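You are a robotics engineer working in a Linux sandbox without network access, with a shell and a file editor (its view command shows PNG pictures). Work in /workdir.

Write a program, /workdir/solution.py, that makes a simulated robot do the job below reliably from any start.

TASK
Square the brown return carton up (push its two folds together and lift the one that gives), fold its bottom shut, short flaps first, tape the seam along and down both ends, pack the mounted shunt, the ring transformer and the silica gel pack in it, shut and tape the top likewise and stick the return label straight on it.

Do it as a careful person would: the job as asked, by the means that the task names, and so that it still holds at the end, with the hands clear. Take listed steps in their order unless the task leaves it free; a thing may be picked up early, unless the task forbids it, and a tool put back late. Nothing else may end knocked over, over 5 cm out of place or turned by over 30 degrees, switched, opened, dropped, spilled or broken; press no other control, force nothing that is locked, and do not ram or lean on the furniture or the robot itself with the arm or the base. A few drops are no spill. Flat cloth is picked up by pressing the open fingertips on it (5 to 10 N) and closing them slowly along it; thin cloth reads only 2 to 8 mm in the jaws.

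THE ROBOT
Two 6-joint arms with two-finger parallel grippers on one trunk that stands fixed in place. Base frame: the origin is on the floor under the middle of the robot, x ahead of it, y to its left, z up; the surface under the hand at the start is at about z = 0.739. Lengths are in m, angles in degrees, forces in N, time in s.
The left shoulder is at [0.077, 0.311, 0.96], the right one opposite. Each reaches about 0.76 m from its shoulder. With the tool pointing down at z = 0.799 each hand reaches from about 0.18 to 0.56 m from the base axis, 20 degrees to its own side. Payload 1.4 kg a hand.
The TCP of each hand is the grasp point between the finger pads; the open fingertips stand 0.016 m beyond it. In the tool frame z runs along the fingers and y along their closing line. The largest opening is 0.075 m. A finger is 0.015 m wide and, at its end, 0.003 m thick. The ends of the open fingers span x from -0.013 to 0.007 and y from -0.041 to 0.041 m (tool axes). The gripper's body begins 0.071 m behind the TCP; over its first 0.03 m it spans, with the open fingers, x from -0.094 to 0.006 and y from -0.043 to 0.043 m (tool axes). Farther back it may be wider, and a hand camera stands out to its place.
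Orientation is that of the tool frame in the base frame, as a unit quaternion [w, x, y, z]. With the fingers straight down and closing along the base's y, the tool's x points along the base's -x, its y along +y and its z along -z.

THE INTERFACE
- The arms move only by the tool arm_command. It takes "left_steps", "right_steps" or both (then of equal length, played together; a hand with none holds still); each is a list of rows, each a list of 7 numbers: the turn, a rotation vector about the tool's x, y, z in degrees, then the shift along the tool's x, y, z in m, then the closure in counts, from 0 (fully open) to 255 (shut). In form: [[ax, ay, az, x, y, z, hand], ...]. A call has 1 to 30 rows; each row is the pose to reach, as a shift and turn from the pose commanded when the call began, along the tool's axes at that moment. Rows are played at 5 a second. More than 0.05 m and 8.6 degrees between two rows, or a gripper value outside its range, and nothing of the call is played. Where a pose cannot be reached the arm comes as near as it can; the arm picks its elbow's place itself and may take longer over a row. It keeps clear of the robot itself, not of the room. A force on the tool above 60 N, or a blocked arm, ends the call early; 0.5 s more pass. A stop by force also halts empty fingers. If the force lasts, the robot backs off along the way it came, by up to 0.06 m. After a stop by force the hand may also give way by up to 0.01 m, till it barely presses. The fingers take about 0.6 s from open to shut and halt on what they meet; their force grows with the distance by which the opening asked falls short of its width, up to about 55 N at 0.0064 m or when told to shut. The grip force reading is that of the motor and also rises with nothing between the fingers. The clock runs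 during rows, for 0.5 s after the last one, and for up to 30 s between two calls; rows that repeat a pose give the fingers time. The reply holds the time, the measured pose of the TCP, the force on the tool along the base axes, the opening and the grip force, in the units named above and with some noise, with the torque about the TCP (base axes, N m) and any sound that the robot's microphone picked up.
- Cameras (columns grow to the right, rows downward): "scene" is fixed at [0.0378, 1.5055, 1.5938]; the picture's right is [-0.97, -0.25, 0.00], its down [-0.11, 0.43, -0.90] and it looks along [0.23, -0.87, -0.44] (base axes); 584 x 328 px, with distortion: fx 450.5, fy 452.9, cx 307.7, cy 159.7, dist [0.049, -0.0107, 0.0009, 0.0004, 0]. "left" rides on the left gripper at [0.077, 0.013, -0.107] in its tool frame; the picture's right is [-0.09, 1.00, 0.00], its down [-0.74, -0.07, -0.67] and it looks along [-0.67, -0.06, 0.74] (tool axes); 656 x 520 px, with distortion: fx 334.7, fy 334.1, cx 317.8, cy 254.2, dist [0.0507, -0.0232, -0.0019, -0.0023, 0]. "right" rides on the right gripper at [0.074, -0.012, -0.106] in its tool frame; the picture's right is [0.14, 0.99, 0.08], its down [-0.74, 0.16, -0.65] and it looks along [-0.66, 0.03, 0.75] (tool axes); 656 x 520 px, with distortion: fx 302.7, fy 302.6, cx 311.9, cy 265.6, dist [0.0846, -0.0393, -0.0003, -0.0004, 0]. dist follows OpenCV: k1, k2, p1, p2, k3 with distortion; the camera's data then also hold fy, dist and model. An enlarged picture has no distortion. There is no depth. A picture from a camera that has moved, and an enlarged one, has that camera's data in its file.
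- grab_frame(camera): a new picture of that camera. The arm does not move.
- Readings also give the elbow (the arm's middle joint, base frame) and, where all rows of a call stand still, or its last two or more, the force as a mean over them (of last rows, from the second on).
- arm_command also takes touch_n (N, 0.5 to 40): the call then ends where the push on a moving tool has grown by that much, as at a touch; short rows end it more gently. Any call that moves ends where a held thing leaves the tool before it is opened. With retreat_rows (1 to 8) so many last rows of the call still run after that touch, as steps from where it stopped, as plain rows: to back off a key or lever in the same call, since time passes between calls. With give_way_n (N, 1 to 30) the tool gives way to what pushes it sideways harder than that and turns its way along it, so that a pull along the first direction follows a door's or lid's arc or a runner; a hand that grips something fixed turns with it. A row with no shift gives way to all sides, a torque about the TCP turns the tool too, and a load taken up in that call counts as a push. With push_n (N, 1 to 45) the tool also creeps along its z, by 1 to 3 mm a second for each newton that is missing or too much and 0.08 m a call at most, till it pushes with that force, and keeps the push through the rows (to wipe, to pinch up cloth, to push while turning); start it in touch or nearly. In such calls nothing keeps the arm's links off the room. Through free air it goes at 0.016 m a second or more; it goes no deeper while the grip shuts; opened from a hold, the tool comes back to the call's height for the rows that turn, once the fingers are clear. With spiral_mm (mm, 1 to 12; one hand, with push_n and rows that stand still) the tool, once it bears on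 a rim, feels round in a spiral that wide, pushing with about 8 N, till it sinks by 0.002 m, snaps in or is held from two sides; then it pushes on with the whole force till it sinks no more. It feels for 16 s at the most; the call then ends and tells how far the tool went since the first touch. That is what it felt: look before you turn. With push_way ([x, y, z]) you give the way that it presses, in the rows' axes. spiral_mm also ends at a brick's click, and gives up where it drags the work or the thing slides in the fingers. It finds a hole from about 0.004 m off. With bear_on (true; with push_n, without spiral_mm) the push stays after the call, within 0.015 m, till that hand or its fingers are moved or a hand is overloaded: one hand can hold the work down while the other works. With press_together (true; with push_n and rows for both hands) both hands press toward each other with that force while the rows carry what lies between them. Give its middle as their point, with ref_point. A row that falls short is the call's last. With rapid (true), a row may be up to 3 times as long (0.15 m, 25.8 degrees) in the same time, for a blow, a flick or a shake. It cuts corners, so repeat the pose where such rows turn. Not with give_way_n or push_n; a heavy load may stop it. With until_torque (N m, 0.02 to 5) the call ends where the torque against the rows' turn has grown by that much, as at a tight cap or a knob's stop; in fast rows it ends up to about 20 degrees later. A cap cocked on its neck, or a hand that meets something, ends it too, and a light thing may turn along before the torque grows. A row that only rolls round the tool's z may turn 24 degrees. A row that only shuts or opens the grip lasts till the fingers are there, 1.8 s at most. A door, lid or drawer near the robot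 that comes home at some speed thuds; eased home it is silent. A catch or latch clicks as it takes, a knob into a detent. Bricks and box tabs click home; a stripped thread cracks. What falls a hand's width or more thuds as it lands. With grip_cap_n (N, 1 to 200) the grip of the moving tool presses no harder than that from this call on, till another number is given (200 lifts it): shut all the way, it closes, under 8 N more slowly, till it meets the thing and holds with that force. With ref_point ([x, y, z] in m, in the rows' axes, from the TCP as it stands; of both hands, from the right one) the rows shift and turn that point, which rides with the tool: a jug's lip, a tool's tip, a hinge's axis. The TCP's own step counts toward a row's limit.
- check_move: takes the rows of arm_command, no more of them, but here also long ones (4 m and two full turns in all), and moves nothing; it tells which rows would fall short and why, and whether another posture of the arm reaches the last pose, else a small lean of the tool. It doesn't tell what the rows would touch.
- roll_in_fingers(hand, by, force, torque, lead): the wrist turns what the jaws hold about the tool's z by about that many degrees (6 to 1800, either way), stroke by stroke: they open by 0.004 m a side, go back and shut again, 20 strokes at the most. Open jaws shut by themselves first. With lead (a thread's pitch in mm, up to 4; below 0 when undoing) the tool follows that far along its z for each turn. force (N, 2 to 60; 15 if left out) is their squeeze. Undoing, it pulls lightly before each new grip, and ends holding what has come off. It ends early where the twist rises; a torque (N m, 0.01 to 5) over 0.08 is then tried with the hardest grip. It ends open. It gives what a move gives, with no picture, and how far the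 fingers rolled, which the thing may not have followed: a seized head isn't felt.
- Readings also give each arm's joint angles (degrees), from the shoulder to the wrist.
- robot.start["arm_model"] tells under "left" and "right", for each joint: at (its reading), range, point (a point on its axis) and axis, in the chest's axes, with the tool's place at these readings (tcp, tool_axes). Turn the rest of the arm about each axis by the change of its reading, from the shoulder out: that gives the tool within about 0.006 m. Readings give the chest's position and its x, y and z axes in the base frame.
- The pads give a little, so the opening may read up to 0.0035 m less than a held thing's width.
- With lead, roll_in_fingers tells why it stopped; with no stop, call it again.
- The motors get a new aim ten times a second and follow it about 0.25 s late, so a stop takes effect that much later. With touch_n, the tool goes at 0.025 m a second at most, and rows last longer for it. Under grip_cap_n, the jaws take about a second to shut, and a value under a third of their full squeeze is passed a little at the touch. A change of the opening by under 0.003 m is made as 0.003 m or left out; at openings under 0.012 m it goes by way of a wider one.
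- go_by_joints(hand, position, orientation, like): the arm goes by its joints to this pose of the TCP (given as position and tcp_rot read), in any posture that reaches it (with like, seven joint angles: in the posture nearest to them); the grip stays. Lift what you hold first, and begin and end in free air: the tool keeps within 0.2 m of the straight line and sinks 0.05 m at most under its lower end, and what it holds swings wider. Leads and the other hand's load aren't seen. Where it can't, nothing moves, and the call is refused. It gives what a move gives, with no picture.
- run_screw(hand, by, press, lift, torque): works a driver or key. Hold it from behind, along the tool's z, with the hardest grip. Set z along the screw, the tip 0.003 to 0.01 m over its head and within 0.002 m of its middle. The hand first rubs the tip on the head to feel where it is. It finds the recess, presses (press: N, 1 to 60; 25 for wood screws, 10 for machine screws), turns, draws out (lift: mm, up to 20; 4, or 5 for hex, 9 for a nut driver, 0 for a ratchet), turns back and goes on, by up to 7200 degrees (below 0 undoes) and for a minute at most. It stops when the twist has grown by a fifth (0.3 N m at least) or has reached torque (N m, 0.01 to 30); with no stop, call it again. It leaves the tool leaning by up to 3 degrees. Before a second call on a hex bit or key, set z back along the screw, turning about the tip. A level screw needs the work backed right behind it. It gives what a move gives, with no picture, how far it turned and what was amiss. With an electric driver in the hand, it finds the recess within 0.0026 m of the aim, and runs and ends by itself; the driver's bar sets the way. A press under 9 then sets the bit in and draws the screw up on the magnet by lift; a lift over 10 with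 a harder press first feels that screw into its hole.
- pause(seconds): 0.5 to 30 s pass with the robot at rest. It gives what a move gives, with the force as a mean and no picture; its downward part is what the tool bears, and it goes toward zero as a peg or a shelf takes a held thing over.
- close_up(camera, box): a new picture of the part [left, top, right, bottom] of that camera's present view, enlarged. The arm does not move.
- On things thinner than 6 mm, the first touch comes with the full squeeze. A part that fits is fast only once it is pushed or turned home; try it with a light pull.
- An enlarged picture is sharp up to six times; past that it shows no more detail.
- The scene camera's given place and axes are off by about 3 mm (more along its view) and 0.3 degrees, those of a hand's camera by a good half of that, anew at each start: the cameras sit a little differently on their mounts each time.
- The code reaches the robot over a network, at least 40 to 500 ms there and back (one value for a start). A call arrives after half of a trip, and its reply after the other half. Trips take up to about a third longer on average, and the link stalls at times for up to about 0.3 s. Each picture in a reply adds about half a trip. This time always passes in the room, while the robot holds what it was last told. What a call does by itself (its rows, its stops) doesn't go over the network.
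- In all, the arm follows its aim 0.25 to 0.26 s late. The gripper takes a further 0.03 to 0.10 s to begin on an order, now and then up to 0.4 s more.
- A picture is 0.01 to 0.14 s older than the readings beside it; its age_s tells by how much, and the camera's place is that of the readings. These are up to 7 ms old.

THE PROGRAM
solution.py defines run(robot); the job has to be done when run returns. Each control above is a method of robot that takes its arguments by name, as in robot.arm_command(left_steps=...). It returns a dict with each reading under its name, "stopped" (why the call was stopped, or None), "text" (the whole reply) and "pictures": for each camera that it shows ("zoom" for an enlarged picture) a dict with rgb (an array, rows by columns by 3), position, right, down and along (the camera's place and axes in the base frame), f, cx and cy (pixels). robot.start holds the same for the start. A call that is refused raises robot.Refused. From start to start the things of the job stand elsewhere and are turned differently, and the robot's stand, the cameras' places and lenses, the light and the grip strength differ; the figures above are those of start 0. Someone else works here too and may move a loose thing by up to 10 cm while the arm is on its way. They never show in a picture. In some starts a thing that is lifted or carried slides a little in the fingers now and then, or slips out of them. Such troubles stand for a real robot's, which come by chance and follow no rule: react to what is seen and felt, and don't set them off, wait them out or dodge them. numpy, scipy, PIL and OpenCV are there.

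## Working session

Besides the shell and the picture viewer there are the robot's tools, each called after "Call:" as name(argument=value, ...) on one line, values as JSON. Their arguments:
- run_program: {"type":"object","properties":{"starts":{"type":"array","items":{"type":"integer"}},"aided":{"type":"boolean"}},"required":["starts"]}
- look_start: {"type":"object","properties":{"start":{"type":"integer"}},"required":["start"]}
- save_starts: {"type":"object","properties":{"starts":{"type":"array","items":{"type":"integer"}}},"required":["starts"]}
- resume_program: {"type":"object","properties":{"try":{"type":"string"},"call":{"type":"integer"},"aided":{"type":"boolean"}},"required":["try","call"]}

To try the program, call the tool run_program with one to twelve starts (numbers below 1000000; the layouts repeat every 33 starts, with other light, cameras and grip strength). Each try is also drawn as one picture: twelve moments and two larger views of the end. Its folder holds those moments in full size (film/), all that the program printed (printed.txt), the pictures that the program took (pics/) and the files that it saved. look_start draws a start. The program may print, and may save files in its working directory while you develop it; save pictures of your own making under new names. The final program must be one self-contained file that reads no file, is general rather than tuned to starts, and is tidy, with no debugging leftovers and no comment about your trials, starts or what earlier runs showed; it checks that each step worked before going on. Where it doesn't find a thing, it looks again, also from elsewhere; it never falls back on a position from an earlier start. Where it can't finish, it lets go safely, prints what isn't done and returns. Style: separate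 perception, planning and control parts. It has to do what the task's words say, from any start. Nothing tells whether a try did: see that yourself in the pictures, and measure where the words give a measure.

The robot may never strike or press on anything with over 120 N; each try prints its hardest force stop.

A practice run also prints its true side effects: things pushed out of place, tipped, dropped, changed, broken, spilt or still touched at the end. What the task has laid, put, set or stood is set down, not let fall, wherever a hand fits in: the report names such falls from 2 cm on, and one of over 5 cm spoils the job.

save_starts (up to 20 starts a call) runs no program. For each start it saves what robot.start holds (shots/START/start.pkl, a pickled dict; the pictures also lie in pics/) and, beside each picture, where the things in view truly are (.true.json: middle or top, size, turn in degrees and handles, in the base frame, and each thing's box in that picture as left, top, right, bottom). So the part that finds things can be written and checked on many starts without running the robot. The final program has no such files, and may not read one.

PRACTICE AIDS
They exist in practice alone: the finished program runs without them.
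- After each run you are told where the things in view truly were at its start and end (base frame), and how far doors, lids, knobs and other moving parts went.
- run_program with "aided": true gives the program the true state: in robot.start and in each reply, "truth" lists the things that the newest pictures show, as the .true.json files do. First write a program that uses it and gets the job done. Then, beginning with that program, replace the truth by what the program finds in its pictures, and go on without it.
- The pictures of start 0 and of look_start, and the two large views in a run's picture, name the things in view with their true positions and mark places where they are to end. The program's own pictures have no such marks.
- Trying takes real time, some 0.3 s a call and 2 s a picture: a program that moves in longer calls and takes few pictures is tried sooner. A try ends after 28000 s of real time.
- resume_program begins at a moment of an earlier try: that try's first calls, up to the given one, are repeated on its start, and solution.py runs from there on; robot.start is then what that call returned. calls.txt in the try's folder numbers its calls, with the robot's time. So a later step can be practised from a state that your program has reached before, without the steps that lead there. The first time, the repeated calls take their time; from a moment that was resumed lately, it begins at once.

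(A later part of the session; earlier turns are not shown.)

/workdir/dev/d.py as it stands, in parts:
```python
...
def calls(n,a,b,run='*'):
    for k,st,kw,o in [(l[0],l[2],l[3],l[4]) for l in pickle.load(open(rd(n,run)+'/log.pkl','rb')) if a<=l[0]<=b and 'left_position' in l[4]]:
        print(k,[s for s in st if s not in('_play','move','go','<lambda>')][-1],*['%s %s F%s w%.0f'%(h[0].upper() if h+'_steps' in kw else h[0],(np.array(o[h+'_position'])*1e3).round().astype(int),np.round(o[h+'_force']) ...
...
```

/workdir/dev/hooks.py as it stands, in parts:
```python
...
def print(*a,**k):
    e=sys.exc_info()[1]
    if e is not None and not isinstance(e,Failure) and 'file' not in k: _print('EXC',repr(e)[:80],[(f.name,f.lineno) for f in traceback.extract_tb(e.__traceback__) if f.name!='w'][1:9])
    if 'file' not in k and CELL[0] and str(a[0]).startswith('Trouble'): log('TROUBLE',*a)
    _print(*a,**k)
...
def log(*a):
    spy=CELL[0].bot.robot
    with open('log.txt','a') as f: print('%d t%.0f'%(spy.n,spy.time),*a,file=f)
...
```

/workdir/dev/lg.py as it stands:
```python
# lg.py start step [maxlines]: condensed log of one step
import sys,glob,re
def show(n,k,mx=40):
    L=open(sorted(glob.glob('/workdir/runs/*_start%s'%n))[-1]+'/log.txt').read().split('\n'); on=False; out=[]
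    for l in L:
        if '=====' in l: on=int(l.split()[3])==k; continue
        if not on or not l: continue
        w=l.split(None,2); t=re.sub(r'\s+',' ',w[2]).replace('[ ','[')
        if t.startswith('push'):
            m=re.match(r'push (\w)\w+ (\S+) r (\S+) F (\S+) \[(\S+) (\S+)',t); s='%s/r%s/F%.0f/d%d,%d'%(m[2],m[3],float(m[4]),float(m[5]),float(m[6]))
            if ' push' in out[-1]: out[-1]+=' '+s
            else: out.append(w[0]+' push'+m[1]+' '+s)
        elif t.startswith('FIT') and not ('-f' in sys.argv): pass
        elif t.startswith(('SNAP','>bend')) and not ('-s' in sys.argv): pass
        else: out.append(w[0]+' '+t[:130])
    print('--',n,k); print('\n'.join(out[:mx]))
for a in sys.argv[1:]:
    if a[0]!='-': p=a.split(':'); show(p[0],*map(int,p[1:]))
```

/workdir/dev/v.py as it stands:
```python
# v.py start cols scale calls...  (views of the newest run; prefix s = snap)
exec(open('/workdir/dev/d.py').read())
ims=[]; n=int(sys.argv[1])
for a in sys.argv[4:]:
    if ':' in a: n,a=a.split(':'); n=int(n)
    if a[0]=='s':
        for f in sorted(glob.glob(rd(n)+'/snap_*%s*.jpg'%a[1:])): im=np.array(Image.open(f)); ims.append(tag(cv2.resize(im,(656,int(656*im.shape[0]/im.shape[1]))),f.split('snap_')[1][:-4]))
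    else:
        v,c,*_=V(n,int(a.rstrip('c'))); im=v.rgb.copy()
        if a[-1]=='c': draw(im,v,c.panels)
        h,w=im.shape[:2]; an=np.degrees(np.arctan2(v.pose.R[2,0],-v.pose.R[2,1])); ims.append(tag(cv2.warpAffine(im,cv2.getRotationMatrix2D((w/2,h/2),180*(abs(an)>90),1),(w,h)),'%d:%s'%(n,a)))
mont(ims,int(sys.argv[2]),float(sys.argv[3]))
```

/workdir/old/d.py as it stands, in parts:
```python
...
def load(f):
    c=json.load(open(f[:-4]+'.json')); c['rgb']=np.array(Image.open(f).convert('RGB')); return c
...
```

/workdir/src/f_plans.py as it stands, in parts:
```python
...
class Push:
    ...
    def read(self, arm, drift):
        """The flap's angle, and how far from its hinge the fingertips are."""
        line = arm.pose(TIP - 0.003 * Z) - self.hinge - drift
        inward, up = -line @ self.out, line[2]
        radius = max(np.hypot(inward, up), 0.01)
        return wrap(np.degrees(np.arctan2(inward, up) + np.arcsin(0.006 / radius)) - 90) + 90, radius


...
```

```bash
cd /workdir && python3 dev/lg.py 306:11:110
```

```text
-- 306 11
737 >pick tape gun
740 GLANCE tape gun [740] [0.342 -0.396] -127 m 0.95 v 0.82 s 1.00 ERR [-2. -2.] 0.2
742 GRIP right 0.0217
744 >hold_shut
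744 PLAN hold the flaps down [47. 41. inf] []
754 SLIDE 3 [2. 1. 0.]
757 roll (-0.143, -0.046, 0) [-143. -0. -44.] [-0.1 -0.2 -0.5]
758 NOTE heard rip
758 roll (-0.125, -0.046, 0) [-120. -0. -44.] [4.7 -0.8 -0.9]
759 roll (-0.125, -0.046, 0) [-121. -1. -44.] [4.7 -0.7 -0.6]
760 NOTE heard rip
760 roll (-0.125, -0.014, 0) [-120. 1. -16.] [6. 0.8 1.9]
761 SLIDE 3 [2. 6. 1.]
762 roll (-0.126, -0.014, 0) [-128. 1. -13.] [0.5 -1.1 -0.1]
763 roll (-0.132, 0.018, 0) [-129. 2. 8.] [0.1 0.1 0.9]
764 roll (-0.1, 0.016, 0) [-99. 0. 15.] [-0.1 -0.3 -0.2]
765 NOTE heard rip
765 roll (-0.1, 0.011, 0) [-100. -0. 11.] [-0.2 -0.6 -6.4]
766 roll (-0.04, 0.011, 0) [-52. -1. 12.] [0.7 -0. -5.5]
766 PAIR plan_steady [19. 35. 10.] [16. 26. inf]
770 NOTE heard snap
771 roll (0.06, 0.011, 20) [58. -0. 12.] [-0.1 -0.7 -6.8]
772 roll (0.096, 0.011, 20) [94. 1. 12.] [-0.1 -1.1 -7. ]
773 SLIDE 3 [0. 2. -1.]
773 >steady
777 SLIDE 3 [0. 2. -1.]
778 roll (0.096, 0.012, 20) [94. -1. 15.] [-1. -2.5 -3.3]
779 roll (0.11, 0.022, 48) [113. -2. 22.] [-0.7 -0.6 -0.3]
780 roll (0.136, 0.018, 48) [136. 1. 15.] [0.7 0.6 1. ]
781 roll (0.132, -0.016, 48) [134. -1. -14.] [-0.3 -0.1 0.5]
782 roll (0.125, -0.016, 48) [119. 3. -12.] [-5.1 -1.1 -0.9]
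783 roll (0.125, -0.016, 48) [119. 3. -13.] [-5.2 0.1 -0.4]
784 roll (0.125, -0.016, 48) [117. 3. -13.] [-5.7 1.2 0.5]
785 NOTE heard rip
787 roll (0.125, -0.046, 48) [115. 4. -47.] [-8.4 -1.2 -1. ]
789 NOTE heard snap
789 roll (0.125, -0.046, 41) [112. 1. -46.] [-9. -1.7 -1.9]
790 roll (0.125, -0.046, 36) [126. -6. -50.] [-0.7 -1.1 -1.2]
791 roll (0.15, -0.05, 40) [151. -6. -54.] [0.6 1.3 1.7]
792 HELD cut tape gun [3. -3. -1.]
794 PARK tape gun [0.344 -0.394] -127
794 >put tape gun
796 >set_down tape gun
804 CARTON [0.455 -0.045 0.801] yaw 151 up 1 op 87 fl [90 90 90 90 90 90 90 90]
804 TAPED 0.08333333333333333
806 TAPED 0.08333333333333333
809 TAPED 0.08333333333333333
809 TROUBLE Trouble while trying to tape the top: the tape does not cover the seam.
809 >let_go
816 CARTON [0.456 -0.045 0.801] yaw 151 up 1 op 87 fl [90 90 90 90 90 90 90 90]
820 CARTON [0.457 -0.046 0.801] yaw 151 up 1 op 88 fl [90 90 90 90 90 90 90 90]
820 TAPED 0.08333333333333333
824 TAPED 0.08333333333333333
826 TAPED 0.08333333333333333
826 >pick tape gun
829 GLANCE tape gun [829] [0.337 -0.398] -125 m 0.95 v 0.79 s 1.00 ERR [-2. -2.] 0.3
831 GRIP right 0.0217
833 >hold_shut
833 PLAN hold the flaps down [47. 41. inf] []
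843 SLIDE -1 [2. 2. 7.]
844 roll (-0.143, -0.046, 0) [-142. 1. -50.] [-0.1 -0.3 0. ]
845 NOTE heard rip
845 roll (-0.125, -0.046, 0) [-120. 0. -47.] [4.5 -1.3 -1.9]
846 roll (-0.125, -0.046, 0) [-122. -1. -48.] [4.3 -1.3 -2.9]
847 NOTE heard rip
849 NOTE heard rip
849 roll (-0.125, -0.014, 0) [-119. -0. -13.] [6.1 0.3 0.9]
850 SLIDE -1 [2. 6. 8.]
851 roll (-0.126, -0.014, 0) [-126. 0. -13.] [0.5 0.4 0.1]
852 roll (-0.132, 0.018, 0) [-128. 2. 9.] [0.4 -0.1 1.3]
853 roll (-0.1, 0.016, 0) [-100. 0. 14.] [-0.1 -0.4 -0.1]
854 NOTE heard rip
854 roll (-0.1, 0.011, 0) [-101. -1. 11.] [-0.1 -0.3 -6. ]
855 NOTE heard rip, rip
855 roll (-0.04, 0.011, 0) [-51. -1. 11.] [0.6 -0.1 -5.7]
855 PAIR plan_steady [19. 34. 10.] [16. 27. inf]
859 NOTE heard rip, rip, rip, rip, rip
860 NOTE heard rip
860 roll (0.06, 0.011, 20) [58. 1. 11.] [-0.1 -0.8 -6.9]
861 NOTE heard rip
862 roll (0.096, 0.011, 20) [95. -0. 11.] [0.2 -0.3 -6. ]
863 SLIDE -1 [1. 3. 6.]
863 >steady
870 SLIDE -1 [0. 2. 5.]
871 roll (0.096, 0.012, 20) [96. -3. 15.] [1. 4.2 3.4]
872 roll (0.11, 0.022, 48) [113. -3. 23.] [-0.8 -0.7 -0.5]
873 roll (0.136, 0.018, 48) [137. -1. 16.] [1.1 1.4 1.5]
874 roll (0.132, -0.016, 48) [134. -2. -14.] [-0.7 -0.4 0. ]
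875 NOTE heard rip
875 roll (0.125, -0.016, 48) [120. 3. -13.] [-5.6 -1.3 -1.5]
876 NOTE heard rip
877 roll (0.125, -0.046, 48) [119. 3. -46.] [-6.5 -1.9 -2. ]
879 NOTE heard snap
879 roll (0.125, -0.046, 41) [119. 1. -46.] [-6.7 -1.8 -2.4]
880 roll (0.125, -0.046, 36) [126. -1. -50.] [0.4 1. 1.2]
881 roll (0.15, -0.05, 40) [152. -3. -54.] [0.6 1.4 1.3]
882 HELD cut tape gun [3. -3. 5.]
884 PARK tape gun [0.344 -0.394] -127
884 >put tape gun
886 >set_down tape gun
894 CARTON [0.455 -0.045 0.801] yaw 151 up 1 op 87 fl [90 90 90 90 90 90 90 90]
894 TAPED 1.0
894 TAPED 1.0
894 TAPED None
896 TAPED 1.0
```

View /workdir/runs/088_start306/film.png

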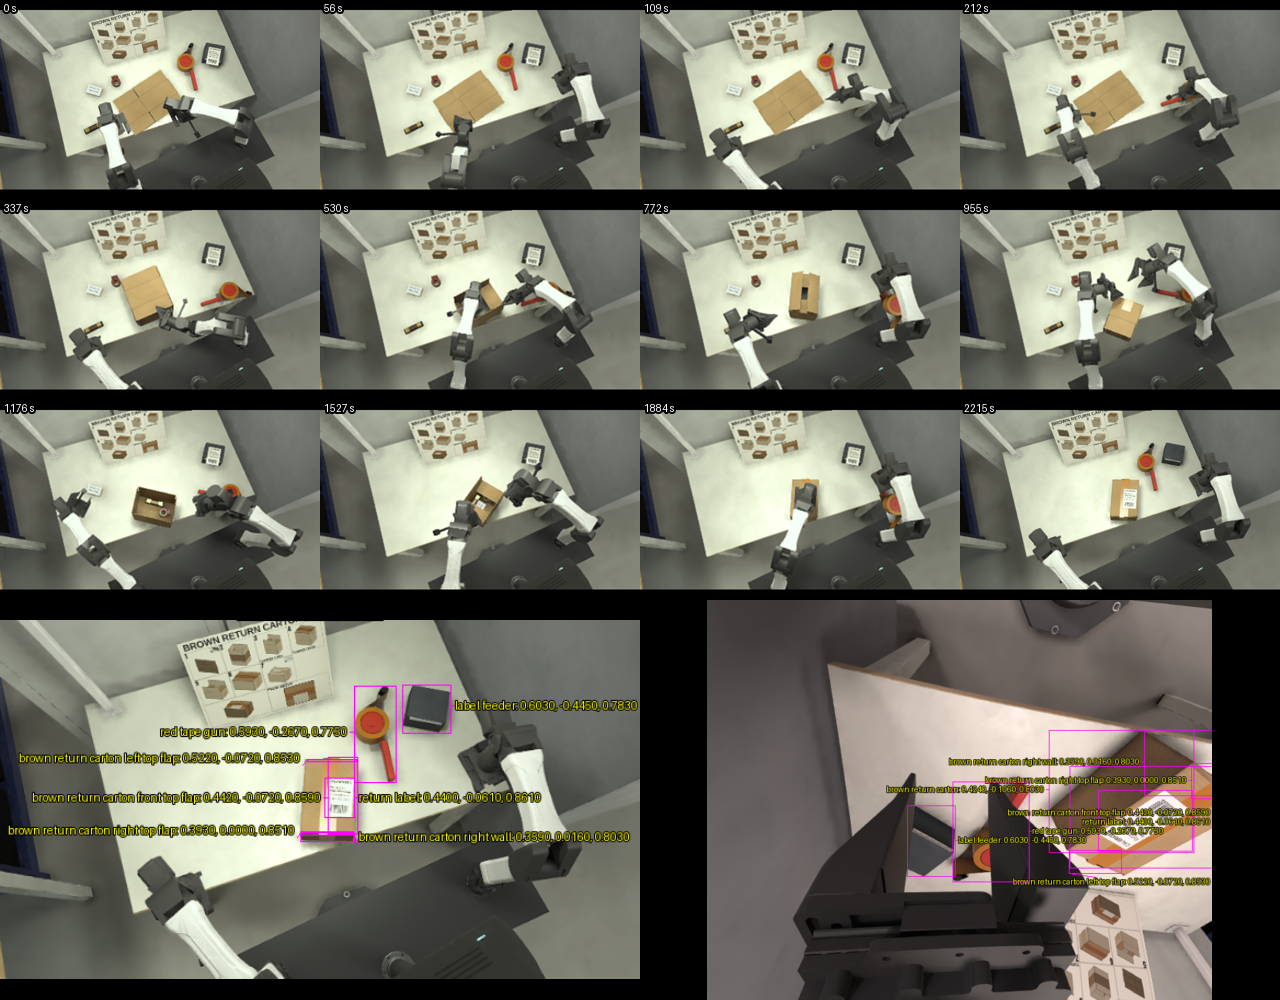

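```bash
cd /workdir && python3 dev/lg.py 308:6:40 310:4:70 310:7:30 306:8:30
```

```text
-- 308 6
456 >pick mounted shunt
460 GLANCE mounted shunt [460] [0.541 0.411] 160 m 0.91 v 1.00 s 0.99 ERR [0. 4.] 0.5
464 GRIP left 0.0355
465 WEIGHT 2.0 left 5
465 PACK [-30. 43.952 16.291] z [-0.259 0.393 -0.882] tilt 24 beside 1000 gaps [69. 22. 20. 17. 17. 11. 5.] m 35
470 STOP stopped in row 11 (left hand): the held thing left the tool; the commanded pose is now the measured one
470 FAIL go a move was stopped: stopped in row 11 (left hand): the held thing left the tool; the commanded pose is now the measured on
470 TROUBLE Trouble while trying to pack the mounted shunt: a move was stopped: stopped in row 11 (left hand): the held thing left the
470 >let_go
480 CARTON [0.426 0.025 0.794] yaw 53 up 1 op 88 fl [90 90 90 90 0 0 0 0]
482 FIND mounted shunt [482] [0.478 -0.001] 51 m 0.95 v 1.00 s 1.01 ERR [1. -4.] 0.0
-- 310 4
309 PARK tape gun [0.327 -0.314] 66
309 >pick tape gun
312 GLANCE tape gun [312] [0.612 -0.309] -9 m 0.97 v 0.79 s 1.00 ERR [13. -2.] 0.0
317 GRIP right 0.0218
318 >put tape gun
319 >set_down tape gun
323 >pick tape gun
327 GLANCE tape gun [327] [0.325 -0.322] 65 m 0.94 v 0.67 s 1.00 ERR [-2. -1.] 0.4
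329 GRIP right 0.0218
332 >hold_shut
332 PLAN hold the flaps down [37. 44. inf] []
342 SLIDE 8 [4. 0. -6.]
344 roll (-0.143, -0.046, 0) [-140. 1. -48.] [-0.3 -0.2 0.5]
345 roll (-0.125, -0.046, 0) [-120. 2. -48.] [4.6 -0.9 -0.5]
346 roll (-0.125, -0.046, 0) [-122. 2. -48.] [4.6 -1.6 -1.2]
347 roll (-0.125, -0.046, 0) [-120. 2. -48.] [6. -1.4 -1. ]
348 roll (-0.125, -0.046, 0) [-118. 2. -49.] [7.3 -1.1 -0.8]
351 roll (-0.125, -0.014, 0) [-112. -7. -3.] [8. -2.2 -4.4]
351 FAIL up_the_wall no tape comes off the roll
351 TROUBLE Trouble while trying to tape the bottom: no tape comes off the roll.
351 >let_go
356 PARK tape gun [0.327 -0.314] 156
356 >put tape gun
357 >set_down tape gun
365 CARTON [0.461 -0.062 0.865] yaw -36 up 0 op 89 fl [53 90 55 95 0 0 0 0]
365 >pick tape gun
368 GLANCE tape gun [368] [0.308 -0.299] 159 m 0.77 v 0.42 s 1.00 ERR [-4. -0.] 1.2
370 FIND tape gun [370] [0.307 -0.3 ] 159 m 0.95 v 0.98 s 1.00 ERR [-6. -2.] 1.0
370 >pick tape gun
372 GLANCE tape gun [372] [0.309 -0.3 ] 159 m 0.75 v 0.61 s 1.00 ERR [-4. -1.] 1.3
377 GRIP right 0.0218
380 >hold_shut
380 PLAN hold the flaps down [33. 41. inf] []
392 SLIDE 1 [2. 1. 3.]
393 roll (-0.143, -0.046, 0) [-142. -0. -50.] [-0.1 0.1 -0.2]
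394 NOTE heard rip
394 roll (-0.125, -0.046, 0) [-120. -1. -48.] [4.6 -0. -0.6]
395 roll (-0.125, -0.046, 0) [-122. -1. -48.] [4.2 -0.1 -1.5]
396 NOTE heard rip
397 NOTE heard rip
397 roll (-0.125, -0.014, 0) [-120. 2. -15.] [5.9 -1.3 -0.9]
398 SLIDE 1 [1. 5. 4.]
399 roll (-0.126, -0.014, 0) [-127. 2. -14.] [0.3 -0.5 -0.4]
400 roll (-0.132, 0.018, 0) [-130. 4. 13.] [0.1 -1.1 -1.1]
401 roll (-0.1, 0.016, 0) [-100. 1. 15.] [0. -0.3 -0.1]
402 NOTE heard rip
402 roll (-0.1, 0.011, 0) [-101. -0. 12.] [-0.2 -0.1 -5.5]
403 NOTE heard rip, rip
403 roll (-0.04, 0.011, 0) [-50. -2. 13.] [0.5 0. -5.9]
403 PAIR plan_steady [18. 36. 5.] [29. 25. inf]
407 NOTE heard rip, rip, rip, rip, rip
408 roll (0.06, 0.011, 20) [57. -0. 12.] [0.1 -0.3 -6.4]
409 NOTE heard rip
410 NOTE heard rip
410 roll (0.096, 0.011, 20) [97. -1. 12.] [0.2 -0.5 -7.4]
411 SLIDE 1 [0. 1. 1.]
411 >steady
415 SLIDE 1 [0. 2. 1.]
416 roll (0.096, 0.012, 20) [97. -3. 16.] [0. -1.1 -1.9]
417 roll (0.11, 0.022, 48) [114. -2. 21.] [-0.4 -0.2 0.2]
418 roll (0.136, 0.018, 48) [136. 1. 15.] [0.1 0.1 0.5]
420 roll (0.132, -0.016, 48) [133. -1. -15.] [-1.3 -1.1 0. ]
421 NOTE heard rip
421 roll (0.125, -0.016, 48) [120. 4. -15.] [-4.6 -0.8 -0. ]
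422 NOTE heard rip
422 roll (0.125, -0.046, 48) [120. 3. -44.] [-3.4 2.2 1.6]
424 NOTE heard snap
424 roll (0.125, -0.046, 41) [119. 4. -42.] [-6.9 -2.2 -2.3]
425 roll (0.125, -0.046, 36) [124. 3. -49.] [-0.4 -0.2 -0. ]
426 roll (0.15, -0.05, 40) [149. 2. -55.] [-0.2 0. 0.2]
-- 310 7
508 PARK ring transformer [0.562 0.206] 6
508 >pick ring transformer
512 GLANCE ring transformer [512] [0.546 0.284] 75 m 0.87 v 1.00 s 0.92 ERR [-2. 5.] 1.5
517 GRIP left 0.0533
518 WEIGHT 1.5 left 4
518 >put ring transformer
519 >set_down ring transformer
523 >pick ring transformer
525 GLANCE ring transformer [525] [0.561 0.208] 5 m 0.86 v 1.00 s 0.96 ERR [6. 3.] 0.6
530 GRIP left 0.053
531 STOP stopped in row 7 (left hand): the held thing left the tool; the commanded pose is now the measured one
531 FAIL go a move was stopped: stopped in row 7 (left hand): the held thing left the tool; the commanded pose is now the measured one
531 FAIL pick a move was stopped: stopped in row 7 (left hand): the held thing left the tool; the commanded pose is now the measured o
531 TROUBLE Trouble while trying to pack the ring transformer: a move was stopped: stopped in row 7 (left hand): the held thing left t
531 >let_go
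541 CARTON [0.43 0.024 0.791] yaw -127 up 1 op 89 fl [90 90 90 90 0 0 0 0]
543 FIND ring transformer [543] None
545 FIND ring transformer [545] None
547 FIND ring transformer [547] None
549 FIND ring transformer [549] [0.568 0.203] -0 m 0.82 v 1.00 s 0.97 ERR [2. 3.] -1.1
551 FIND silica gel pack [551] [0.573 0.4 ] -172 m 1.00 v 1.00 s 0.98 ERR [3. 7.] -3.6
551 >pick ring transformer
554 GLANCE ring transformer [554] [0.575 0.198] -1 m 0.86 v 1.00 s 0.96 ERR [9. -2.] -1.8
559 GRIP left 0.0533
560 WEIGHT 1.5 left 5
560 PACK [70. -10.524 2.827] z [0.5 0.091 -0.861] tilt 6 beside 9 gaps [56. 21. 14. 15. 0. -2. -2.] m 31
563 >set_down ring transformer
571 CARTON [0.429 0.024 0.791] yaw -127 up 1 op 89 fl [90 90 90 90 0 0 0 0]
573 FIND ring transformer [573] [0.381 -0.022] -38 m 0.75 v 1.00 s 0.94 ERR [1. -1.] -2.0
-- 306 8
497 FIND silica gel pack [497] [0.709 0.32 ] -133 m 0.96 v 1.00 s 1.04 ERR [1. 3.] -1.2
497 >pull silica gel pack
497 PLAN reach the silica gel pack [30. 44. 24.] []
509 FIND silica gel pack [509] [0.616 0.328] 49 m 1.00 v 1.00 s 1.05 ERR [-1. 3.] -1.0
509 pulled True hook False
509 PARK silica gel pack [0.556 0.336] 83
509 >pick silica gel pack
512 GLANCE silica gel pack [512] [0.621 0.331] 49 m 1.00 v 1.00 s 1.08 ERR [4. 6.] -1.6
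516 GRIP left 0.0536
518 WEIGHT 2.5 left -0
518 >put silica gel pack
519 >set_down silica gel pack
523 >pick silica gel pack
526 GLANCE silica gel pack [526] [0.557 0.329] 83 m 0.97 v 1.00 s 1.05 ERR [2. -1.] -0.5
529 GRIP left 0.0532
530 STOP stopped in row 8 (left hand): the held thing left the tool; the commanded pose is now the measured one
530 FAIL go a move was stopped: stopped in row 8 (left hand): the held thing left the tool; the commanded pose is now the measured one
530 FAIL pick a move was stopped: stopped in row 8 (left hand): the held thing left the tool; the commanded pose is now the measured o
530 TROUBLE Trouble while trying to pack the silica gel pack: a move was stopped: stopped in row 8 (left hand): the held thing left th
530 >let_go
540 CARTON [0.428 0.034 0.801] yaw 52 up 1 op 88 fl [90 90 90 90 0 0 0 0]
543 FIND silica gel pack [543] None
545 FIND silica gel pack [545] None
547 FIND silica gel pack [547] None
549 FIND silica gel pack [549] [0.557 0.327] 83 m 1.00 v 1.00 s 1.04 ERR [3. 3.] -0.5
549 >pick silica gel pack
552 GLANCE silica gel pack [552] [0.558 0.325] 83 m 0.98 v 1.00 s 1.04 ERR [3. 2.] -0.2
556 GRIP left 0.0532
558 WEIGHT 2.6 left -1
558 PACK [-30. 5.548 5.612] z [-0.174 0.205 -0.963] tilt 12 beside 7 gaps [61. 23. 17. 15. 14. 8. 6.] m 33
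```

```bash
cd /workdir && cat src/j_carton.py
```

```text
# ======================================================================== control: working on the carton

CARTON_WEIGHT = 1.3


def approach(cell, hand, pose, opening):
    """Bring a hand to the carton with its fingers this far apart."""
    cell.bot.grip(hand, closure(opening))
    cell.travel(hand, pose)
    cell.check_carton(hand)


def drag_carton(cell, place, turn):
    bot, ways = cell.bot, plan_drag(cell, place, turn, 7.0 if cell.packed else 4.0)
    for hand, way in ways.items():
        approach(cell, hand, way[0].pose, 0)
    for hand, way in ways.items():
        bot.settle(hand, way[1].pose, 0.001)
    for first, last, pace in ((2, 4, 0.004), (4, 8, 0.008), (8, 11, 0.008)):
        bot.move({hand: way[first:last] for hand, way in ways.items()}, pace=pace)
    cell.expect(cell.carton.moved(cell.carton.slide(place, turn)))


def lay_flat_ready(cell):
    """Make room, and slide the flat carton to where both hands can square it."""
    target = plan_flat_place(cell)
    for _ in range(5):
        carton = cell.carton
        near = norm(carton.middle - target.middle) < 0.025 and carton.pose.angle_to(target.pose) < 10
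        ready = near and squaring_margin(cell, carton) > 5
        clear_zone(cell, flat_zone(carton, carton if ready else target) + work_zone(cell))
        if ready:
            return
        turn = wrap(heading(target.pose.R[:, 0]) - heading(carton.pose.R[:, 0]))
        share = min(1, 50 / max(abs(turn), 1))
        drag_carton(cell, carton.middle + share * (target.middle - carton.middle), share * turn)
    raise Failure('the flat carton does not slide into place')


def pin_down(bot, stop, inward, force=11.0):
    """The left fingertip feels for the table, then bears on the ledge by which the lower flap stands out."""
    def height_at(pose):
        bot.go('left', Step(pose, force=-0.6 * force * Z), pace=0.003, hold=2)
        return bot['left'].pose(TIP)[2]

    rise, depth = 0.0065, 0.02
    bot.settle('left', stop + rise * Z)
    table = height_at(stop)
    if table < stop(TIP)[2] - 0.008:
        table = stop(TIP)[2]
    for _ in range(3):
        bot.go('left', Step(bot['left'].goal, force=0 * Z), bot['left'].goal + rise * Z, stop + rise * Z, pace=0.004)
        bot.settle('left', within=0.001)
        bot.go('left', stop + rise * Z + depth * inward, pace=0.003)
        step = height_at(stop + CARD * Z + (depth + 0.008) * inward) - table
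        if 0.4 * CARD < step < 1.65 * CARD:
            bot['left'].bearing = True
            bot.go('left', Step(bot['left'].goal, force=-force * Z))
            return
        rise, depth = (rise + 0.0015, depth + 0.008) if step < CARD else (rise - 0.002, depth)
    raise Failure('the fingertip does not find the lower flap')


def open_walls(cell):
    """The left fingertip stops the carton while the right one pushes the far fold toward it and lifts it."""
    bot, carton = cell.bot, cell.carton
    stop, lifter = plan_squaring(carton)
    inward, lifted = carton.pose.R[:, 1], (carton.opening - 8) * (carton.opening > 20)
    entry = lifter + WIDTH * carton.pose.R @ [cosd(lifted) - 1, 0, sind(lifted)]
    for hand, pose, opening in (('right', entry, FULL_OPENING), ('left', stop, 0)):
        bot[hand].carry(point=TIP)
        approach(cell, hand, pose + 0.04 * Z, opening)
    pin_down(bot, stop, inward)
    pinned, cell.doubts = bot['left'].pose(TIP), [Carton(carton.pose, opening) for opening in (30, 60, 85)]
    bot.go('right', entry, pace=0.006)
    bot.settle('right')
    for angles, pace, hold in (([1.3], .003, 2), (range(5, 21, 3), .004, 0),
                               (range(23, 63, 3), .008, 0), (range(65, 141, 3), .009, 12)):
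        if norm((bot['left'].pose(TIP) - pinned) / [0.02, 0.02, 0.002]) > 1:
            back = np.maximum(np.linspace(angles[0], 2, 8), lifted)
            bot.go('right', *fold_arc(carton, lifter, back), entry, pace=0.008)
            raise Failure('the carton slides away')
        bot.go('right', *fold_arc(carton, lifter, np.maximum(angles, lifted)), pace=pace, hold=hold)
    bot.go('right', *fold_arc(carton, lifter, range(137, 66, -4)), pace=0.012)
    bot.go('left', Step(bot['left'].goal, force=0 * Z))
    bot['left'].bearing = False
    bot.move({'left': [bot['left'].goal - 0.04 * inward + 0.03 * Z],
              'right': [bot['right'].goal + 0.02 * (Z + carton.pose.R[:, 0])]})
    cell.expect(cell.doubts[-1])


def needs_squaring(cell):
    """Tell whether the carton's walls lean too far, and it lies where the hands can open them."""
    carton = cell.carton
    return carton.opening < 65 and carton.pose.R[2, 2] > 0.9 and squaring_margin(cell, carton) > 0


def square_up(cell):
    if cell.carton.opening < 20:
        lay_flat_ready(cell)
    if needs_squaring(cell):
        open_walls(cell)
    if cell.carton.opening < 20 or needs_squaring(cell):
        raise Failure('the carton did not open')


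def pinch(cell, hand, way, opening):
    """Take a flap between the fingers. If they find none, they go back the way they came."""
    approach(cell, hand, way[0], opening)
    cell.bot.go(hand, way[1], pace=0.009)
    if not 0.3 * CARD < cell.bot.grip(hand, SHUT) < 2 * CARD:
        cell.bot.grip(hand, closure(max(opening, cell.bot[hand].opening + 0.015)))
        cell.bot.go(hand, way[0])
        raise Failure('the fingers missed the flap')


def lead_by_flaps(cell, ways, after, weight):
    """Pinch flaps, follow a way with each while bearing a weight, and let go. The carton is then to be as `after`."""
    bot, middle = cell.bot, cell.carton.middle
    cell.rest(*(hand for hand in HANDS if hand not in ways))
    for hand, way in ways.items():
        pinch(cell, hand, way, 0.042)
        bot[hand].carry(weight=weight / len(ways), middle=way[1].local(middle) * (len(ways) == 1 and weight > 0))
    cell.doubts = [after]
    bot.move({hand: way[2:-2] for hand, way in ways.items()}, pace=0.012, hold=6)
    bot.move({hand: [way[-2]] for hand, way in ways.items()}, pace=0.006)
    for hand in ways:
        bot[hand].carry()
    bot.move({hand: [way[-2]] for hand, way in ways.items()})
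    for hand, way in ways.items():
        bot.grip(hand, closure(0.032))
        bot.go(hand, way[-1])
    cell.expect(after)


def tip_over(cell, force=5.0):
    bot, before = cell.bot, cell.carton
    plans, left, motion = plan_tip_over(cell, force)
    for hand, (way, pad) in plans.items():
        bot[hand].carry(point=pad)
        approach(cell, hand, way[0], FULL_OPENING)
    for hand, (way, _) in plans.items():
        bot.settle(hand, way[1] + 0.005 * SIDE[hand] * left)
    cell.doubts = [before.moved(motion).resting(cell.table)]
    for stages, share, pace in (([1], 0, .01), ([1], 1, .01), ([2], 1, .008), ([3, 4, 5, 6], 1, .012),
                                ([7], 1, .006), ([7, 8], 0, .015)):
        bot.move({hand: [Step(way[k], force=-SIDE[hand] * share * force * left + 0.5 * Z * (1 < k < 5)) for k in stages]
                  for hand, (way, _) in plans.items()}, pace=pace)
    cell.expect(cell.doubts[0])


def set_up(cell, end, yaw):
    """Stand the carton on the work spot, with this end up and its seam at this heading."""
    place, weight = cell.spot + SHIFTS[yaw], CARTON_WEIGHT + sum(BUILDS[name].weight for name in cell.packed)
    for _ in range(5):
        carton = cell.carton
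        off = norm((carton.middle - place)[:2] * [1, 0.6 if yaw == ACROSS else 1])
        for arm in cell.bot.arms.values():
            arm.carry()
        if needs_squaring(cell):
            open_walls(cell)
        elif carton.upper_end is None:
            lead_by_flaps(cell, *plan_stand_up(cell, end, place, yaw + np.array([0, -10, 15, 30, 45, 60])), weight)
        elif carton.upper_end != end:
            tip_over(cell)
        elif off > 0.027 or abs(wrap(heading(carton.pose.R[:, 0]) - yaw, 180)) > 6:
            lead_by_flaps(cell, *plan_turn(cell, place, yaw), weight)
        else:
            return
    raise Failure('the carton does not stand where it should')


def bend(cell, hand, push, force):
    """Fold a flap with as much force as it needs, crease it and let it come back. The other hand holds against."""
    bot, arm, holder = cell.bot, cell.bot[hand], cell.bot[OTHER[hand]]
    arm.carry(point=TIP)
    start = push.stages()[1][0]
    approach(cell, hand, start.pose, FULL_OPENING * (1 - start.grip / SHUT))
    held_at, held_goal, aim = holder.pose(TIP), holder.goal, push.first + 15

    def go(*rows):
        steps = [push.step(*row) for row in rows]
        against = [Step(held_goal, force=-step.force * [1, 1, 0]) for step in steps]
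        bot.move({hand: steps, holder.hand: against}, pace=0.008)

    go((push.first,), (push.first + 3, 2.0, push.first), (aim, 0.8 * force, push.first + 5))
    for _ in range(20):
        angle, radius = push.read(arm, (holder.pose(TIP) - held_at) * [1, 1, 0])
        if angle > push.last - 7 or radius < 0.025 or force >= (16 if angle < 120 else 9):
            break
        force = float(np.clip(force + 0.13 * (aim - angle), 2, 16))
        aim = min(angle + 17, push.last)
        go(((angle + aim) / 2, force, angle), (aim, force, (angle + aim) / 2))
    bot.pause(4.0)
    go(*[(a, share * force, a) for a, share in zip(np.linspace(1, 0.55, 6) * aim, (.7, .5, .35, .2, 0, 0))])
    bot.go(hand, arm.goal + 0.03 * Z)


def fold_short_flaps(cell, end):
    """One hand holds the near long flap while the other folds; first the flap whose push squares the walls.

    Walls that can still give are locked beforehand, by a crease in that flap."""
    for _ in range(6):
        set_up(cell, end, ACROSS)
        carton = cell.carton
        first = (carton.side(-X, (0, 2)) + (1 if carton.opening < 90 else 3)) % 4
        sides = [side for side in (first, 4 - first) if carton.upper_flaps()[side] < 70]
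        if not sides:
            return
        if carton.can_shear() and carton.upper_flaps()[1::2].max() < 18:
            lead_by_flaps(cell, *plan_creasing(cell, first), -2.0)
            continue
        hand, push, way = plan_short_flap(cell, sides[0])
        pinch(cell, OTHER[hand], way, 0.04)
        cell.bot[OTHER[hand]].carry(point=way[1].local(push.hinge + 0.04 * Z))
        bend(cell, hand, push, 5.0)
        cell.bot[OTHER[hand]].carry()
        cell.bot.grip(OTHER[hand], closure(0.035))
        cell.bot.go(OTHER[hand], way[0])
        cell.expect(Carton(carton.pose, 88, carton.folded(sides[:1], 88).flaps))
    raise Failure('the short flaps do not stay folded')


def fold_long_flaps(cell, end):
    """One hand backs the opposite wall while the other folds; first the far flap.

    A push on an upright flap would tip the empty carton, so there the flap is creased beforehand."""
    for _ in range(7):
        if cell.carton.upper_end != end or cell.carton.standing_sides():
            set_up(cell, end, ASLANT)
        carton = cell.carton
        far = carton.side(X + Y, (0, 2))
        sides = [side for side in (far, 2 - far) if carton.upper_flaps()[side] < 42]
        if not sides:
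            return
        if not cell.packed and carton.upper_flaps()[sides[0]] < 10:
            lead_by_flaps(cell, *plan_creasing(cell, sides[0]), -5.0)
            continue
        hand, push, way = plan_long_flap(cell, sides[0])
        approach(cell, OTHER[hand], way[0], LONG_FLAP_OPENINGS[OTHER[hand]])
        cell.bot.settle(OTHER[hand], way[1])
        bend(cell, hand, push, 6.0)
        cell.bot.go(OTHER[hand], Step(way[1], force=0 * Z), way[0])
        cell.expect(carton.folded(sides[:1], 52))
    raise Failure('the long flaps do not stay folded')


def slide_back(cell):
    """Bring the carton, which has no flap left standing, back to where it can be taped."""
    for _ in range(5):
        carton = cell.carton
        way = (cell.spot + SHIFTS[ASLANT] - carton.middle) * [1, 1, 0]
        turn = wrap(ASLANT - heading(carton.pose.R[:, 0]), 180)
        if norm(way) < 0.05 and abs(turn) < 14:
            return
        share = 1 / max(1, abs(turn) / 35, norm(way) / 0.15)
        drag_carton(cell, carton.middle + share * way, share * turn)
    raise Failure('the carton does not slide into place')


def hold_shut(cell, force=15.0):
    bot = cell.bot
    opening = np.clip(WIDTH + 0.03 - 2 * FLAP * sind(cell.carton.upper_flaps()[::2].min()), 0.06, FULL_OPENING)
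    bot['left'].carry(point=TIP)
    way = plan_hold(cell, opening, force)
    approach(cell, 'left', way[0], opening)
    bot.settle('left')
    for pose, share in ((way[1], 0.3), (way[2], 0.7), (way[2], 1)):
        bot.go('left', Step(pose, force=-share * force * Z), pace=0.006)
    if bot['left'].pose.p[2] > way[2].p[2] + 0.015:
        raise Failure('the flaps do not go down')
    cell.carton, cell.doubts = cell.carton.folded(range(4), 90), [cell.carton]


class Taping:
    """Guides the gun's roller in the seam's frame, while the left hand holds against its push."""

    def __init__(self, cell, gun):
        self.cell, self.bot, self.gun = cell, cell.bot, gun
        self.seam, self.offset, self.force = seam_of(cell.carton), np.zeros(3), 0.0

    def roller(self):
        return self.seam.local(self.bot['right'].pose(self.bot['right'].point))

    def check_grip(self, most=0.025):
        """Look how the gun sits in the fingers, and allow for a slide up to this long."""
        arm, gun = self.bot['right'], self.gun
        check_hold(self.cell, gun)
        slide = gun_slide(self.bot.look('right'), arm.pose * gun.grip.inverse())
        if abs(slide) > 0.0065:
            gun.grip = gun.grip - slide * X
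            load(arm, gun)
        if abs(gun.grip(TIP)[0] - gun.build.spot[0]) > most:
            raise Failure('the tape gun has slid in the fingers')

    def roll(self, x, z, tilt, way=np.zeros(3), tries=3):
        """Go to a place, pressing one way; with more than one try, correct what is left across that way."""
        left, free = self.bot['left'], way == 0
        force = self.force * self.seam.R @ way
        for _ in range(tries):
            ways = {'right': [Step(self.seam * (gun_at(x, z, tilt) + self.offset * free) * self.gun.grip, force=force)]}
            if norm((left.force + force)[:2]) > 0.1:
                ways['left'] = [Step(left.goal, force=left.force * Z - force * [1, 1, 0])]
            self.bot.move(ways, pace=0.005)
            error = ([x, 0, z] - self.roller()) * free
            if norm(error) < 0.004 or tries == 1:
                break
            self.offset = np.clip(self.offset + 0.7 * error, -0.02, 0.02)
        check_hold(self.cell, self.gun)

    def press(self, x, z, tilt, way):
        """Press harder and harder till the tape is heard to come off the roll."""
        for self.force in (5.0, 6.5, 8.0):
            self.roll(x, z, tilt, way, 1)
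            if 'rip' in self.bot.sounds:
                break
        self.force += 1

    def round_edge(self, *places):
        """The roller eases off and goes round an edge in the air."""
        self.check_grip()
        self.roll(*places[0], tries=1)
        self.offset = np.zeros(3)
        for place in places[1:]:
            self.roll(*place, tries=3 if place is places[-1] else 1)
        self.bot.sounds = ''

    def up_the_wall(self):
        """Where the roller meets the wall also shows how far the carton slid as its flaps were pressed down."""
        self.cell.travel('right', self.seam * gun_at(-.165, -.05, 0) * self.gun.grip)
        self.check_grip(0.018)
        self.roll(-.143, -TAPE_DOWN, 0)
        self.bot.sounds, self.force = '', 5.0
        self.roll(-.125, -TAPE_DOWN, 0, X, 1)
        slid = Pose(np.clip(self.roller()[0] + 0.122, -0.025, 0.015) * self.seam.R[:, 0])
        self.seam, self.cell.carton = slid * self.seam, self.cell.carton.moved(slid)
        self.press(-.125, -TAPE_DOWN, 0, X)
        self.roll(-.125, -.014, 0, X)
        if 'rip' not in self.bot.sounds:
            raise Failure('no tape comes off the roll')
        self.round_edge((-.126, -.014, 0), (-.132, .018, 0), (-.1, .016, 0))
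        self.press(-.1, .011, 0, -Z)
        self.roll(-.04, .011, 0, -Z, 1)

    def along_the_seam(self):
        """The height at which the roller bears also shows how far down the other wall it has to go."""
        self.roll(.06, .011, 20, -Z)
        self.roll(.096, .011, 20, -Z)
        self.check_grip()
        self.seam += np.clip(self.roller()[2] - 0.0125, -0.015, 0.015) * Z

    def down_the_wall(self):
        self.round_edge((.096, .012, 20), (.11, .022, FAR_TILT), (.136, .018, FAR_TILT), (.132, -.016, FAR_TILT))
        self.press(.125, -.016, FAR_TILT, -X)
        self.roll(.125, -TAPE_DOWN, FAR_TILT, -X)

    def cut(self):
        self.bot.sounds = ''
        for tilt in (41, 36, 31, 26, 21):
            self.roll(.125, -TAPE_DOWN, tilt, -X, 1)
            if 'snap' in self.bot.sounds:
                break
        self.roll(.125, -TAPE_DOWN, 36, tries=1)
        self.roll(.15, -.05, 40, tries=1)


def lift_off(cell, hand, shift):
    cell.bot.go(hand, Step(cell.bot[hand].goal, force=0 * Z), cell.bot[hand].goal + shift)


def steady(cell, pose, force=13.0):
    """The left fingertip holds the carton down."""
    cell.travel('left', pose + 0.04 * Z)
    cell.bot.go('left', pose + 0.005 * Z)
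    cell.bot.settle('left')
    cell.bot.go('left', Step(pose, force=-3 * Z), Step(pose, force=-force * Z))


def is_taped(cell):
    """Tell whether the flaps are shut and no bare stretch shows along the seam or down its ends."""
    views = cell.see_carton()
    seam, along = seam_of(cell.carton), np.linspace(-1, 1, 12)
    stretches = [('right', vectors(0.1 * along, 0, 0.001), Z)]
    stretches += [(hand, vectors(s * (LENGTH / 2 + CARD), 0, 0.018 * along - 0.032), [s, 0, 0.6])
                  for hand, s in SIDE.items()]
    for hand, points, way in stretches:
        share = taped_share(views, cell.carton, seam(points), seam.R[:, 1])
        for _ in range(2):
            if share is None or share < 0.7:
                views.append(cell.watch(hand, seam(points[-1]), 0.27, seam.R @ way))
                share = taped_share(views, cell.carton, seam(points), seam.R[:, 1])
        if share is not None and share < 0.7:
            return False
    return cell.carton.upper_flaps().min() > 75


def tape_seam(cell):
    if cell.carton.upper_flaps().min() > 75 and is_taped(cell):
        return
    bot, gun = cell.bot, cell.things[GUN]
    slide_back(cell)
    grips = Grips(gun)
    fetch(cell, gun, grips, taping_scores(grips))
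    cell.rest('right')
    hold_shut(cell)
    taping = Taping(cell, gun)
    taping.up_the_wall()
    steadying = plan_steady(cell, taping.seam, gun.grip, 13.0)
    lift_off(cell, 'left', taping.seam.R @ [0.04, 0, 0.04])
    bot.grip('left', SHUT)
    cell.rest('left')
    taping.along_the_seam()
    steady(cell, steadying)
    taping.down_the_wall()
    taping.cut()
    lift_off(cell, 'left', 0.04 * Z)
    cell.rest('left')
    put(cell, gun, plan_putting(cell, gun))
    if not is_taped(cell):
        raise Failure('the tape does not cover the seam')
```

```bash
cd /workdir && cat dev/d.py | head -40; python3 - <<'E'
exec(open('/workdir/dev/d.py').read())
import pickle
L=pickle.load(open('runs/088_start308/log.pkl','rb'))
print(type(L),len(L)); print(str(L[469])[:900]); print(str(L[470])[:900])
E
```

```text
import sys,glob,json,pickle,time
from PIL import Image
exec(''.join(open(f).read() for f in sorted(glob.glob('/workdir/src/*.py'))))
exec(open('/workdir/dev/hooks.py').read())
def loadpic(f):
    c=json.load(open(f[:-4]+'.json')); c['rgb']=np.array(Image.open(f).convert('RGB')); return c
def save(im,f='/workdir/dev/m.png'): Image.fromarray(im).save(f)
def truth(n):
    T={}
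    for f in glob.glob(f'/workdir/shots/{n}/pics/*.true.json'):
        d=json.load(open(f)); d=d.get('things',d) if isinstance(d,dict) else d
        for t in d: T[t['name'].replace('brown return carton ','')]=t
    return T
def mont(ims,cols,sc=1):
    ims=[cv2.resize(i,None,fx=sc,fy=sc,interpolation=cv2.INTER_AREA if sc<1 else cv2.INTER_CUBIC) for i in ims]
    h=max(i.shape[0] for i in ims);w=max(i.shape[1] for i in ims); M=np.zeros((-(-len(ims)//cols)*h,cols*w,3),np.uint8)
    for k,i in enumerate(ims): r,c=divmod(k,cols); M[r*h:r*h+i.shape[0],c*w:c*w+i.shape[1]]=i
    save(M)
def start_views(n):
    class R: start=pickle.load(open(f'/workdir/shots/{n}/start.pkl','rb'))
    b=Control(R); return b,{c:b.view(c,R.start['pictures'][c]) for c in('scene','left','right')}
def rd(n,run='*'): return sorted(glob.glob('/workdir/runs/%s_start%d'%(run,n)))[-1]
def V(n,k,run='*'):
    "view, believed carton, true carton, true things, arms, things"
    d=undump(sorted(glob.glob('/workdir/runs/%s_start%d/view_%04d.pkl'%(run,n,k)))[-1]); return (fat(d[0]),*d[1:])
def draw(im,v,boxes,col=(0,255,0)):
    for c in boxes.corners():
        if v.depth(c).min()>.02:
            p=v.project(c).astype(int)
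            for i,j in itertools.combinations(range(8),2):
                if bin(i^j).count('1')==1 and (i&1 or boxes.H[:,2].max()>.003): cv2.line(im,tuple(map(int,p[i])),tuple(map(int,p[j])),col,1)
    return im
def tag(im,t): im=np.ascontiguousarray(im); cv2.putText(im,str(t),(4,30),0,1,(255,255,0),2); return im
def calls(n,a,b,run='*'):
    for k,st,kw,o in [(l[0],l[2],l[3],l[4]) for l in pickle.load(open(rd(n,run)+'/log.pkl','rb')) if a<=l[0]<=b and 'left_position' in l[4]]:
        print(k,[s for s in st if s not in('_play','move','go','<lambda>')][-1],*['%s %s F%s w%.0f'%(h[0].upper() if h+'_steps' in kw else h[0],(np.array(o[h+'_position'])*1e3).round().astype(int),np.round(o[h+'_force']).astype(int),o[h+'_grip_width']*1e3) for h in HANDS],o.get('heard',''))
def tolds(n,run='*'):
    "call -> (told poses, reply)"
    T={}; out={}
    for k,f,st,kw,o in pickle.load(open(rd(n,run)+'/log.pkl','rb')):
<class 'list'> 847
(470, 'arm_command', ['_run_module_as_main', '_run_code', '<module>', 'pack', 'go', 'move', '_play'], {'left_steps': [[0.23349247107352825, 1.0061710208003096, 0.01681646527192117, 8.279700462973633e-05, -0.0038317908093151113, 0.009622245055835865, 255], [1.353708918839621, -0.3495989599381225, 0.14161578733821564, -0.005597100901562869, -0.009564748615512892, 0.01747935522050786, 255], [2.3185430235447217, -0.3595009819190466, 0.3143413415063502, -0.007452217148762501, -0.014817319082616636, 0.024247516064679474, 255], [3.2821393783856374, -0.3736116207996518, 0.5193750491427895, -0.009375058713365603, -0.020049653408898478, 0.030990671217869258, 255], [4.078024505972764, -0.0922299985303642, -0.731744744116214, -0.006863682447429797, -0.024121800073783343, 0.03791990493201068, 255], [5.304128437422231, -0.13657224613471647, -0.11397951521846746, -0.009710637964621098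, -0.0312699200828
(471, 'pause', ['_run_module_as_main', '_run_code', '<module>', 'let_go', 'pause'], {'seconds': 1.0}, {'stopped': None, 'text': 'time: 1226.5\nleft_position: [0.461, 0.0398, 0.9069]\nleft_tcp_rot: [0.149, 0.848, 0.465, 0.205]\nleft_force: [-1.3, -0.2, 0.1]\nleft_mean force: [-0.38, 0.09, 0.12]\nleft_moment: [0.03, -0.01, 0.03]\nleft_grip_width: 0.0\nleft_grip_force: 11.2\nleft_joint angles: [43.9, 28.4, 0.0, 94.4, 32.9, 107.1, -82.3]\nleft_elbow: [0.1649, 0.1989, 1.192]\nright_position: [0.2734, -0.3781, 1.0318]\nright_tcp_rot: [0.034, -0.001, 0.999, -0.01]\nright_force: [1.0, 0.7, 0.7]\nright_mean force: [0.08, 0.09, 0.14]\nright_moment: [0.0, 0.05, -0.01]\nright_grip_width: 0.0325\nright_grip_force: 0.1\nright_joint angles: [-16.9, -3.4, 0.0, 95.5, 83.8, 90.0, -17.1]\nright_elbow: [0.0641, -0.3007, 1.224]\nchest position: [-0.0002, 0.0002, 0.96]\nchest axes: [[1.0, 0.0, 0.0], [0.0, 1.0
```

```bash
cd /workdir && python3 - <<'E'
exec(open('/workdir/dev/d.py').read())
calls(308,460,475)
L=pickle.load(open('runs/088_start308/log.pkl','rb'))
print(L[469][4]['text'][-700:]); print(len(L[469][3]['left_steps']))
E
cat runs/088_start308/printed.txt | tail -5; ls runs/088_start308 | grep -v view_ | head -30; python3 dev/v.py 308 3 0.65 469 482 480
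```

```text
461 pick L [534 414 763] F[-1  0  2] w71 r [ 323  -89 1119] F[3 4 4] w32 
462 settle L [536 416 764] F[-6 -3  1] w71 r [ 323  -89 1119] F[2 3 3] w32 
463 settle L [534 415 762] F[1 1 2] w71 r [ 323  -89 1119] F[1 4 3] w32 
464 grip L [533 413 764] F[-1 -1  3] w36 r [ 322  -89 1119] F[3 3 4] w32 
465 pick L [532 413 827] F[ 0  0 -5] w36 r [ 322  -89 1119] F[2 3 4] w32 
466 follow l [532 413 827] F[ 1  0 -4] w36 R [ 274 -379 1032] F[4 0 2] w32 
467 follow L [ 517  114 1010] F[ 6 -4 -1] w36 r [ 273 -378 1032] F[3 1 2] w32 
468 follow L [455  43 984] F[ 1 -1 -1] w36 r [ 273 -378 1032] F[4 1 0] w32 
470 pack L [461  40 907] F[0 0 1] w0 r [ 273 -378 1032] F[0 0 0] w32 
471 pause l [461  40 907] F[-1  0  0] w0 r [ 273 -378 1032] F[1 1 1] w32 
472 let_go L [461  40 907] F[ 0  0 -1] w0 r [ 273 -378 1032] F[0 0 0] w32 
473 grip L [461  40 907] F[ 1 -2  0] w25 r [ 273 -378 1032] F[0 1 0] w32 
474 let_go L [449  64 949] F[ 3 -4  1] w25 r [ 273 -378 1032] F[1 0 0] w32 
475 anchor l [448  65 948] F[ 1 -2  0] w25 r [ 273 -378 1032] F[0 0 0] w32 
dth: 0.0
left_grip_force: 11.8
left_joint angles: [43.9, 28.4, 0.0, 94.4, 32.9, 107.1, -82.3]
left_elbow: [0.1649, 0.1989, 1.192]
right_position: [0.2733, -0.3782, 1.0318]
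right_tcp_rot: [0.034, -0.001, 0.999, -0.01]
right_force: [-0.4, 0.0, 0.0]
right_moment: [0.01, -0.01, 0.03]
right_grip_width: 0.0325
right_grip_force: 0.1
right_joint angles: [-16.9, -3.4, 0.0, 95.5, 83.8, 90.0, -17.0]
right_elbow: [0.0641, -0.3007, 1.224]
left joints allow a turn about the tool's z of: [30.0, -210.0]
chest position: [-0.0002, 0.0002, 0.96]
chest axes: [[1.0, 0.0, 0.0], [0.0, 1.0, 0.0], [0.0, 0.0, 1.0]]
stopped in row 11 (left hand): the held thing left the tool; the commanded pose is now the measured one
23
Trouble while trying to pack the mounted shunt: a move was stopped: stopped in row 11 (left hand): the held thing left the tool; the commanded pose is now the measured one.
DONE
real 2166 cpu 130
1.ckpt
10.ckpt
11.ckpt
12.ckpt
13.ckpt
14.ckpt
2.ckpt
3.ckpt
4.ckpt
5.ckpt
6.ckpt
7.ckpt
8.ckpt
9.ckpt
calls.txt
ckpts.txt
film
film.png
log.pkl
log.txt
pics
printed.txt
snap_0384_down_the_wall.jpg
snap_0756_down_the_wall.jpg
solution.py
```

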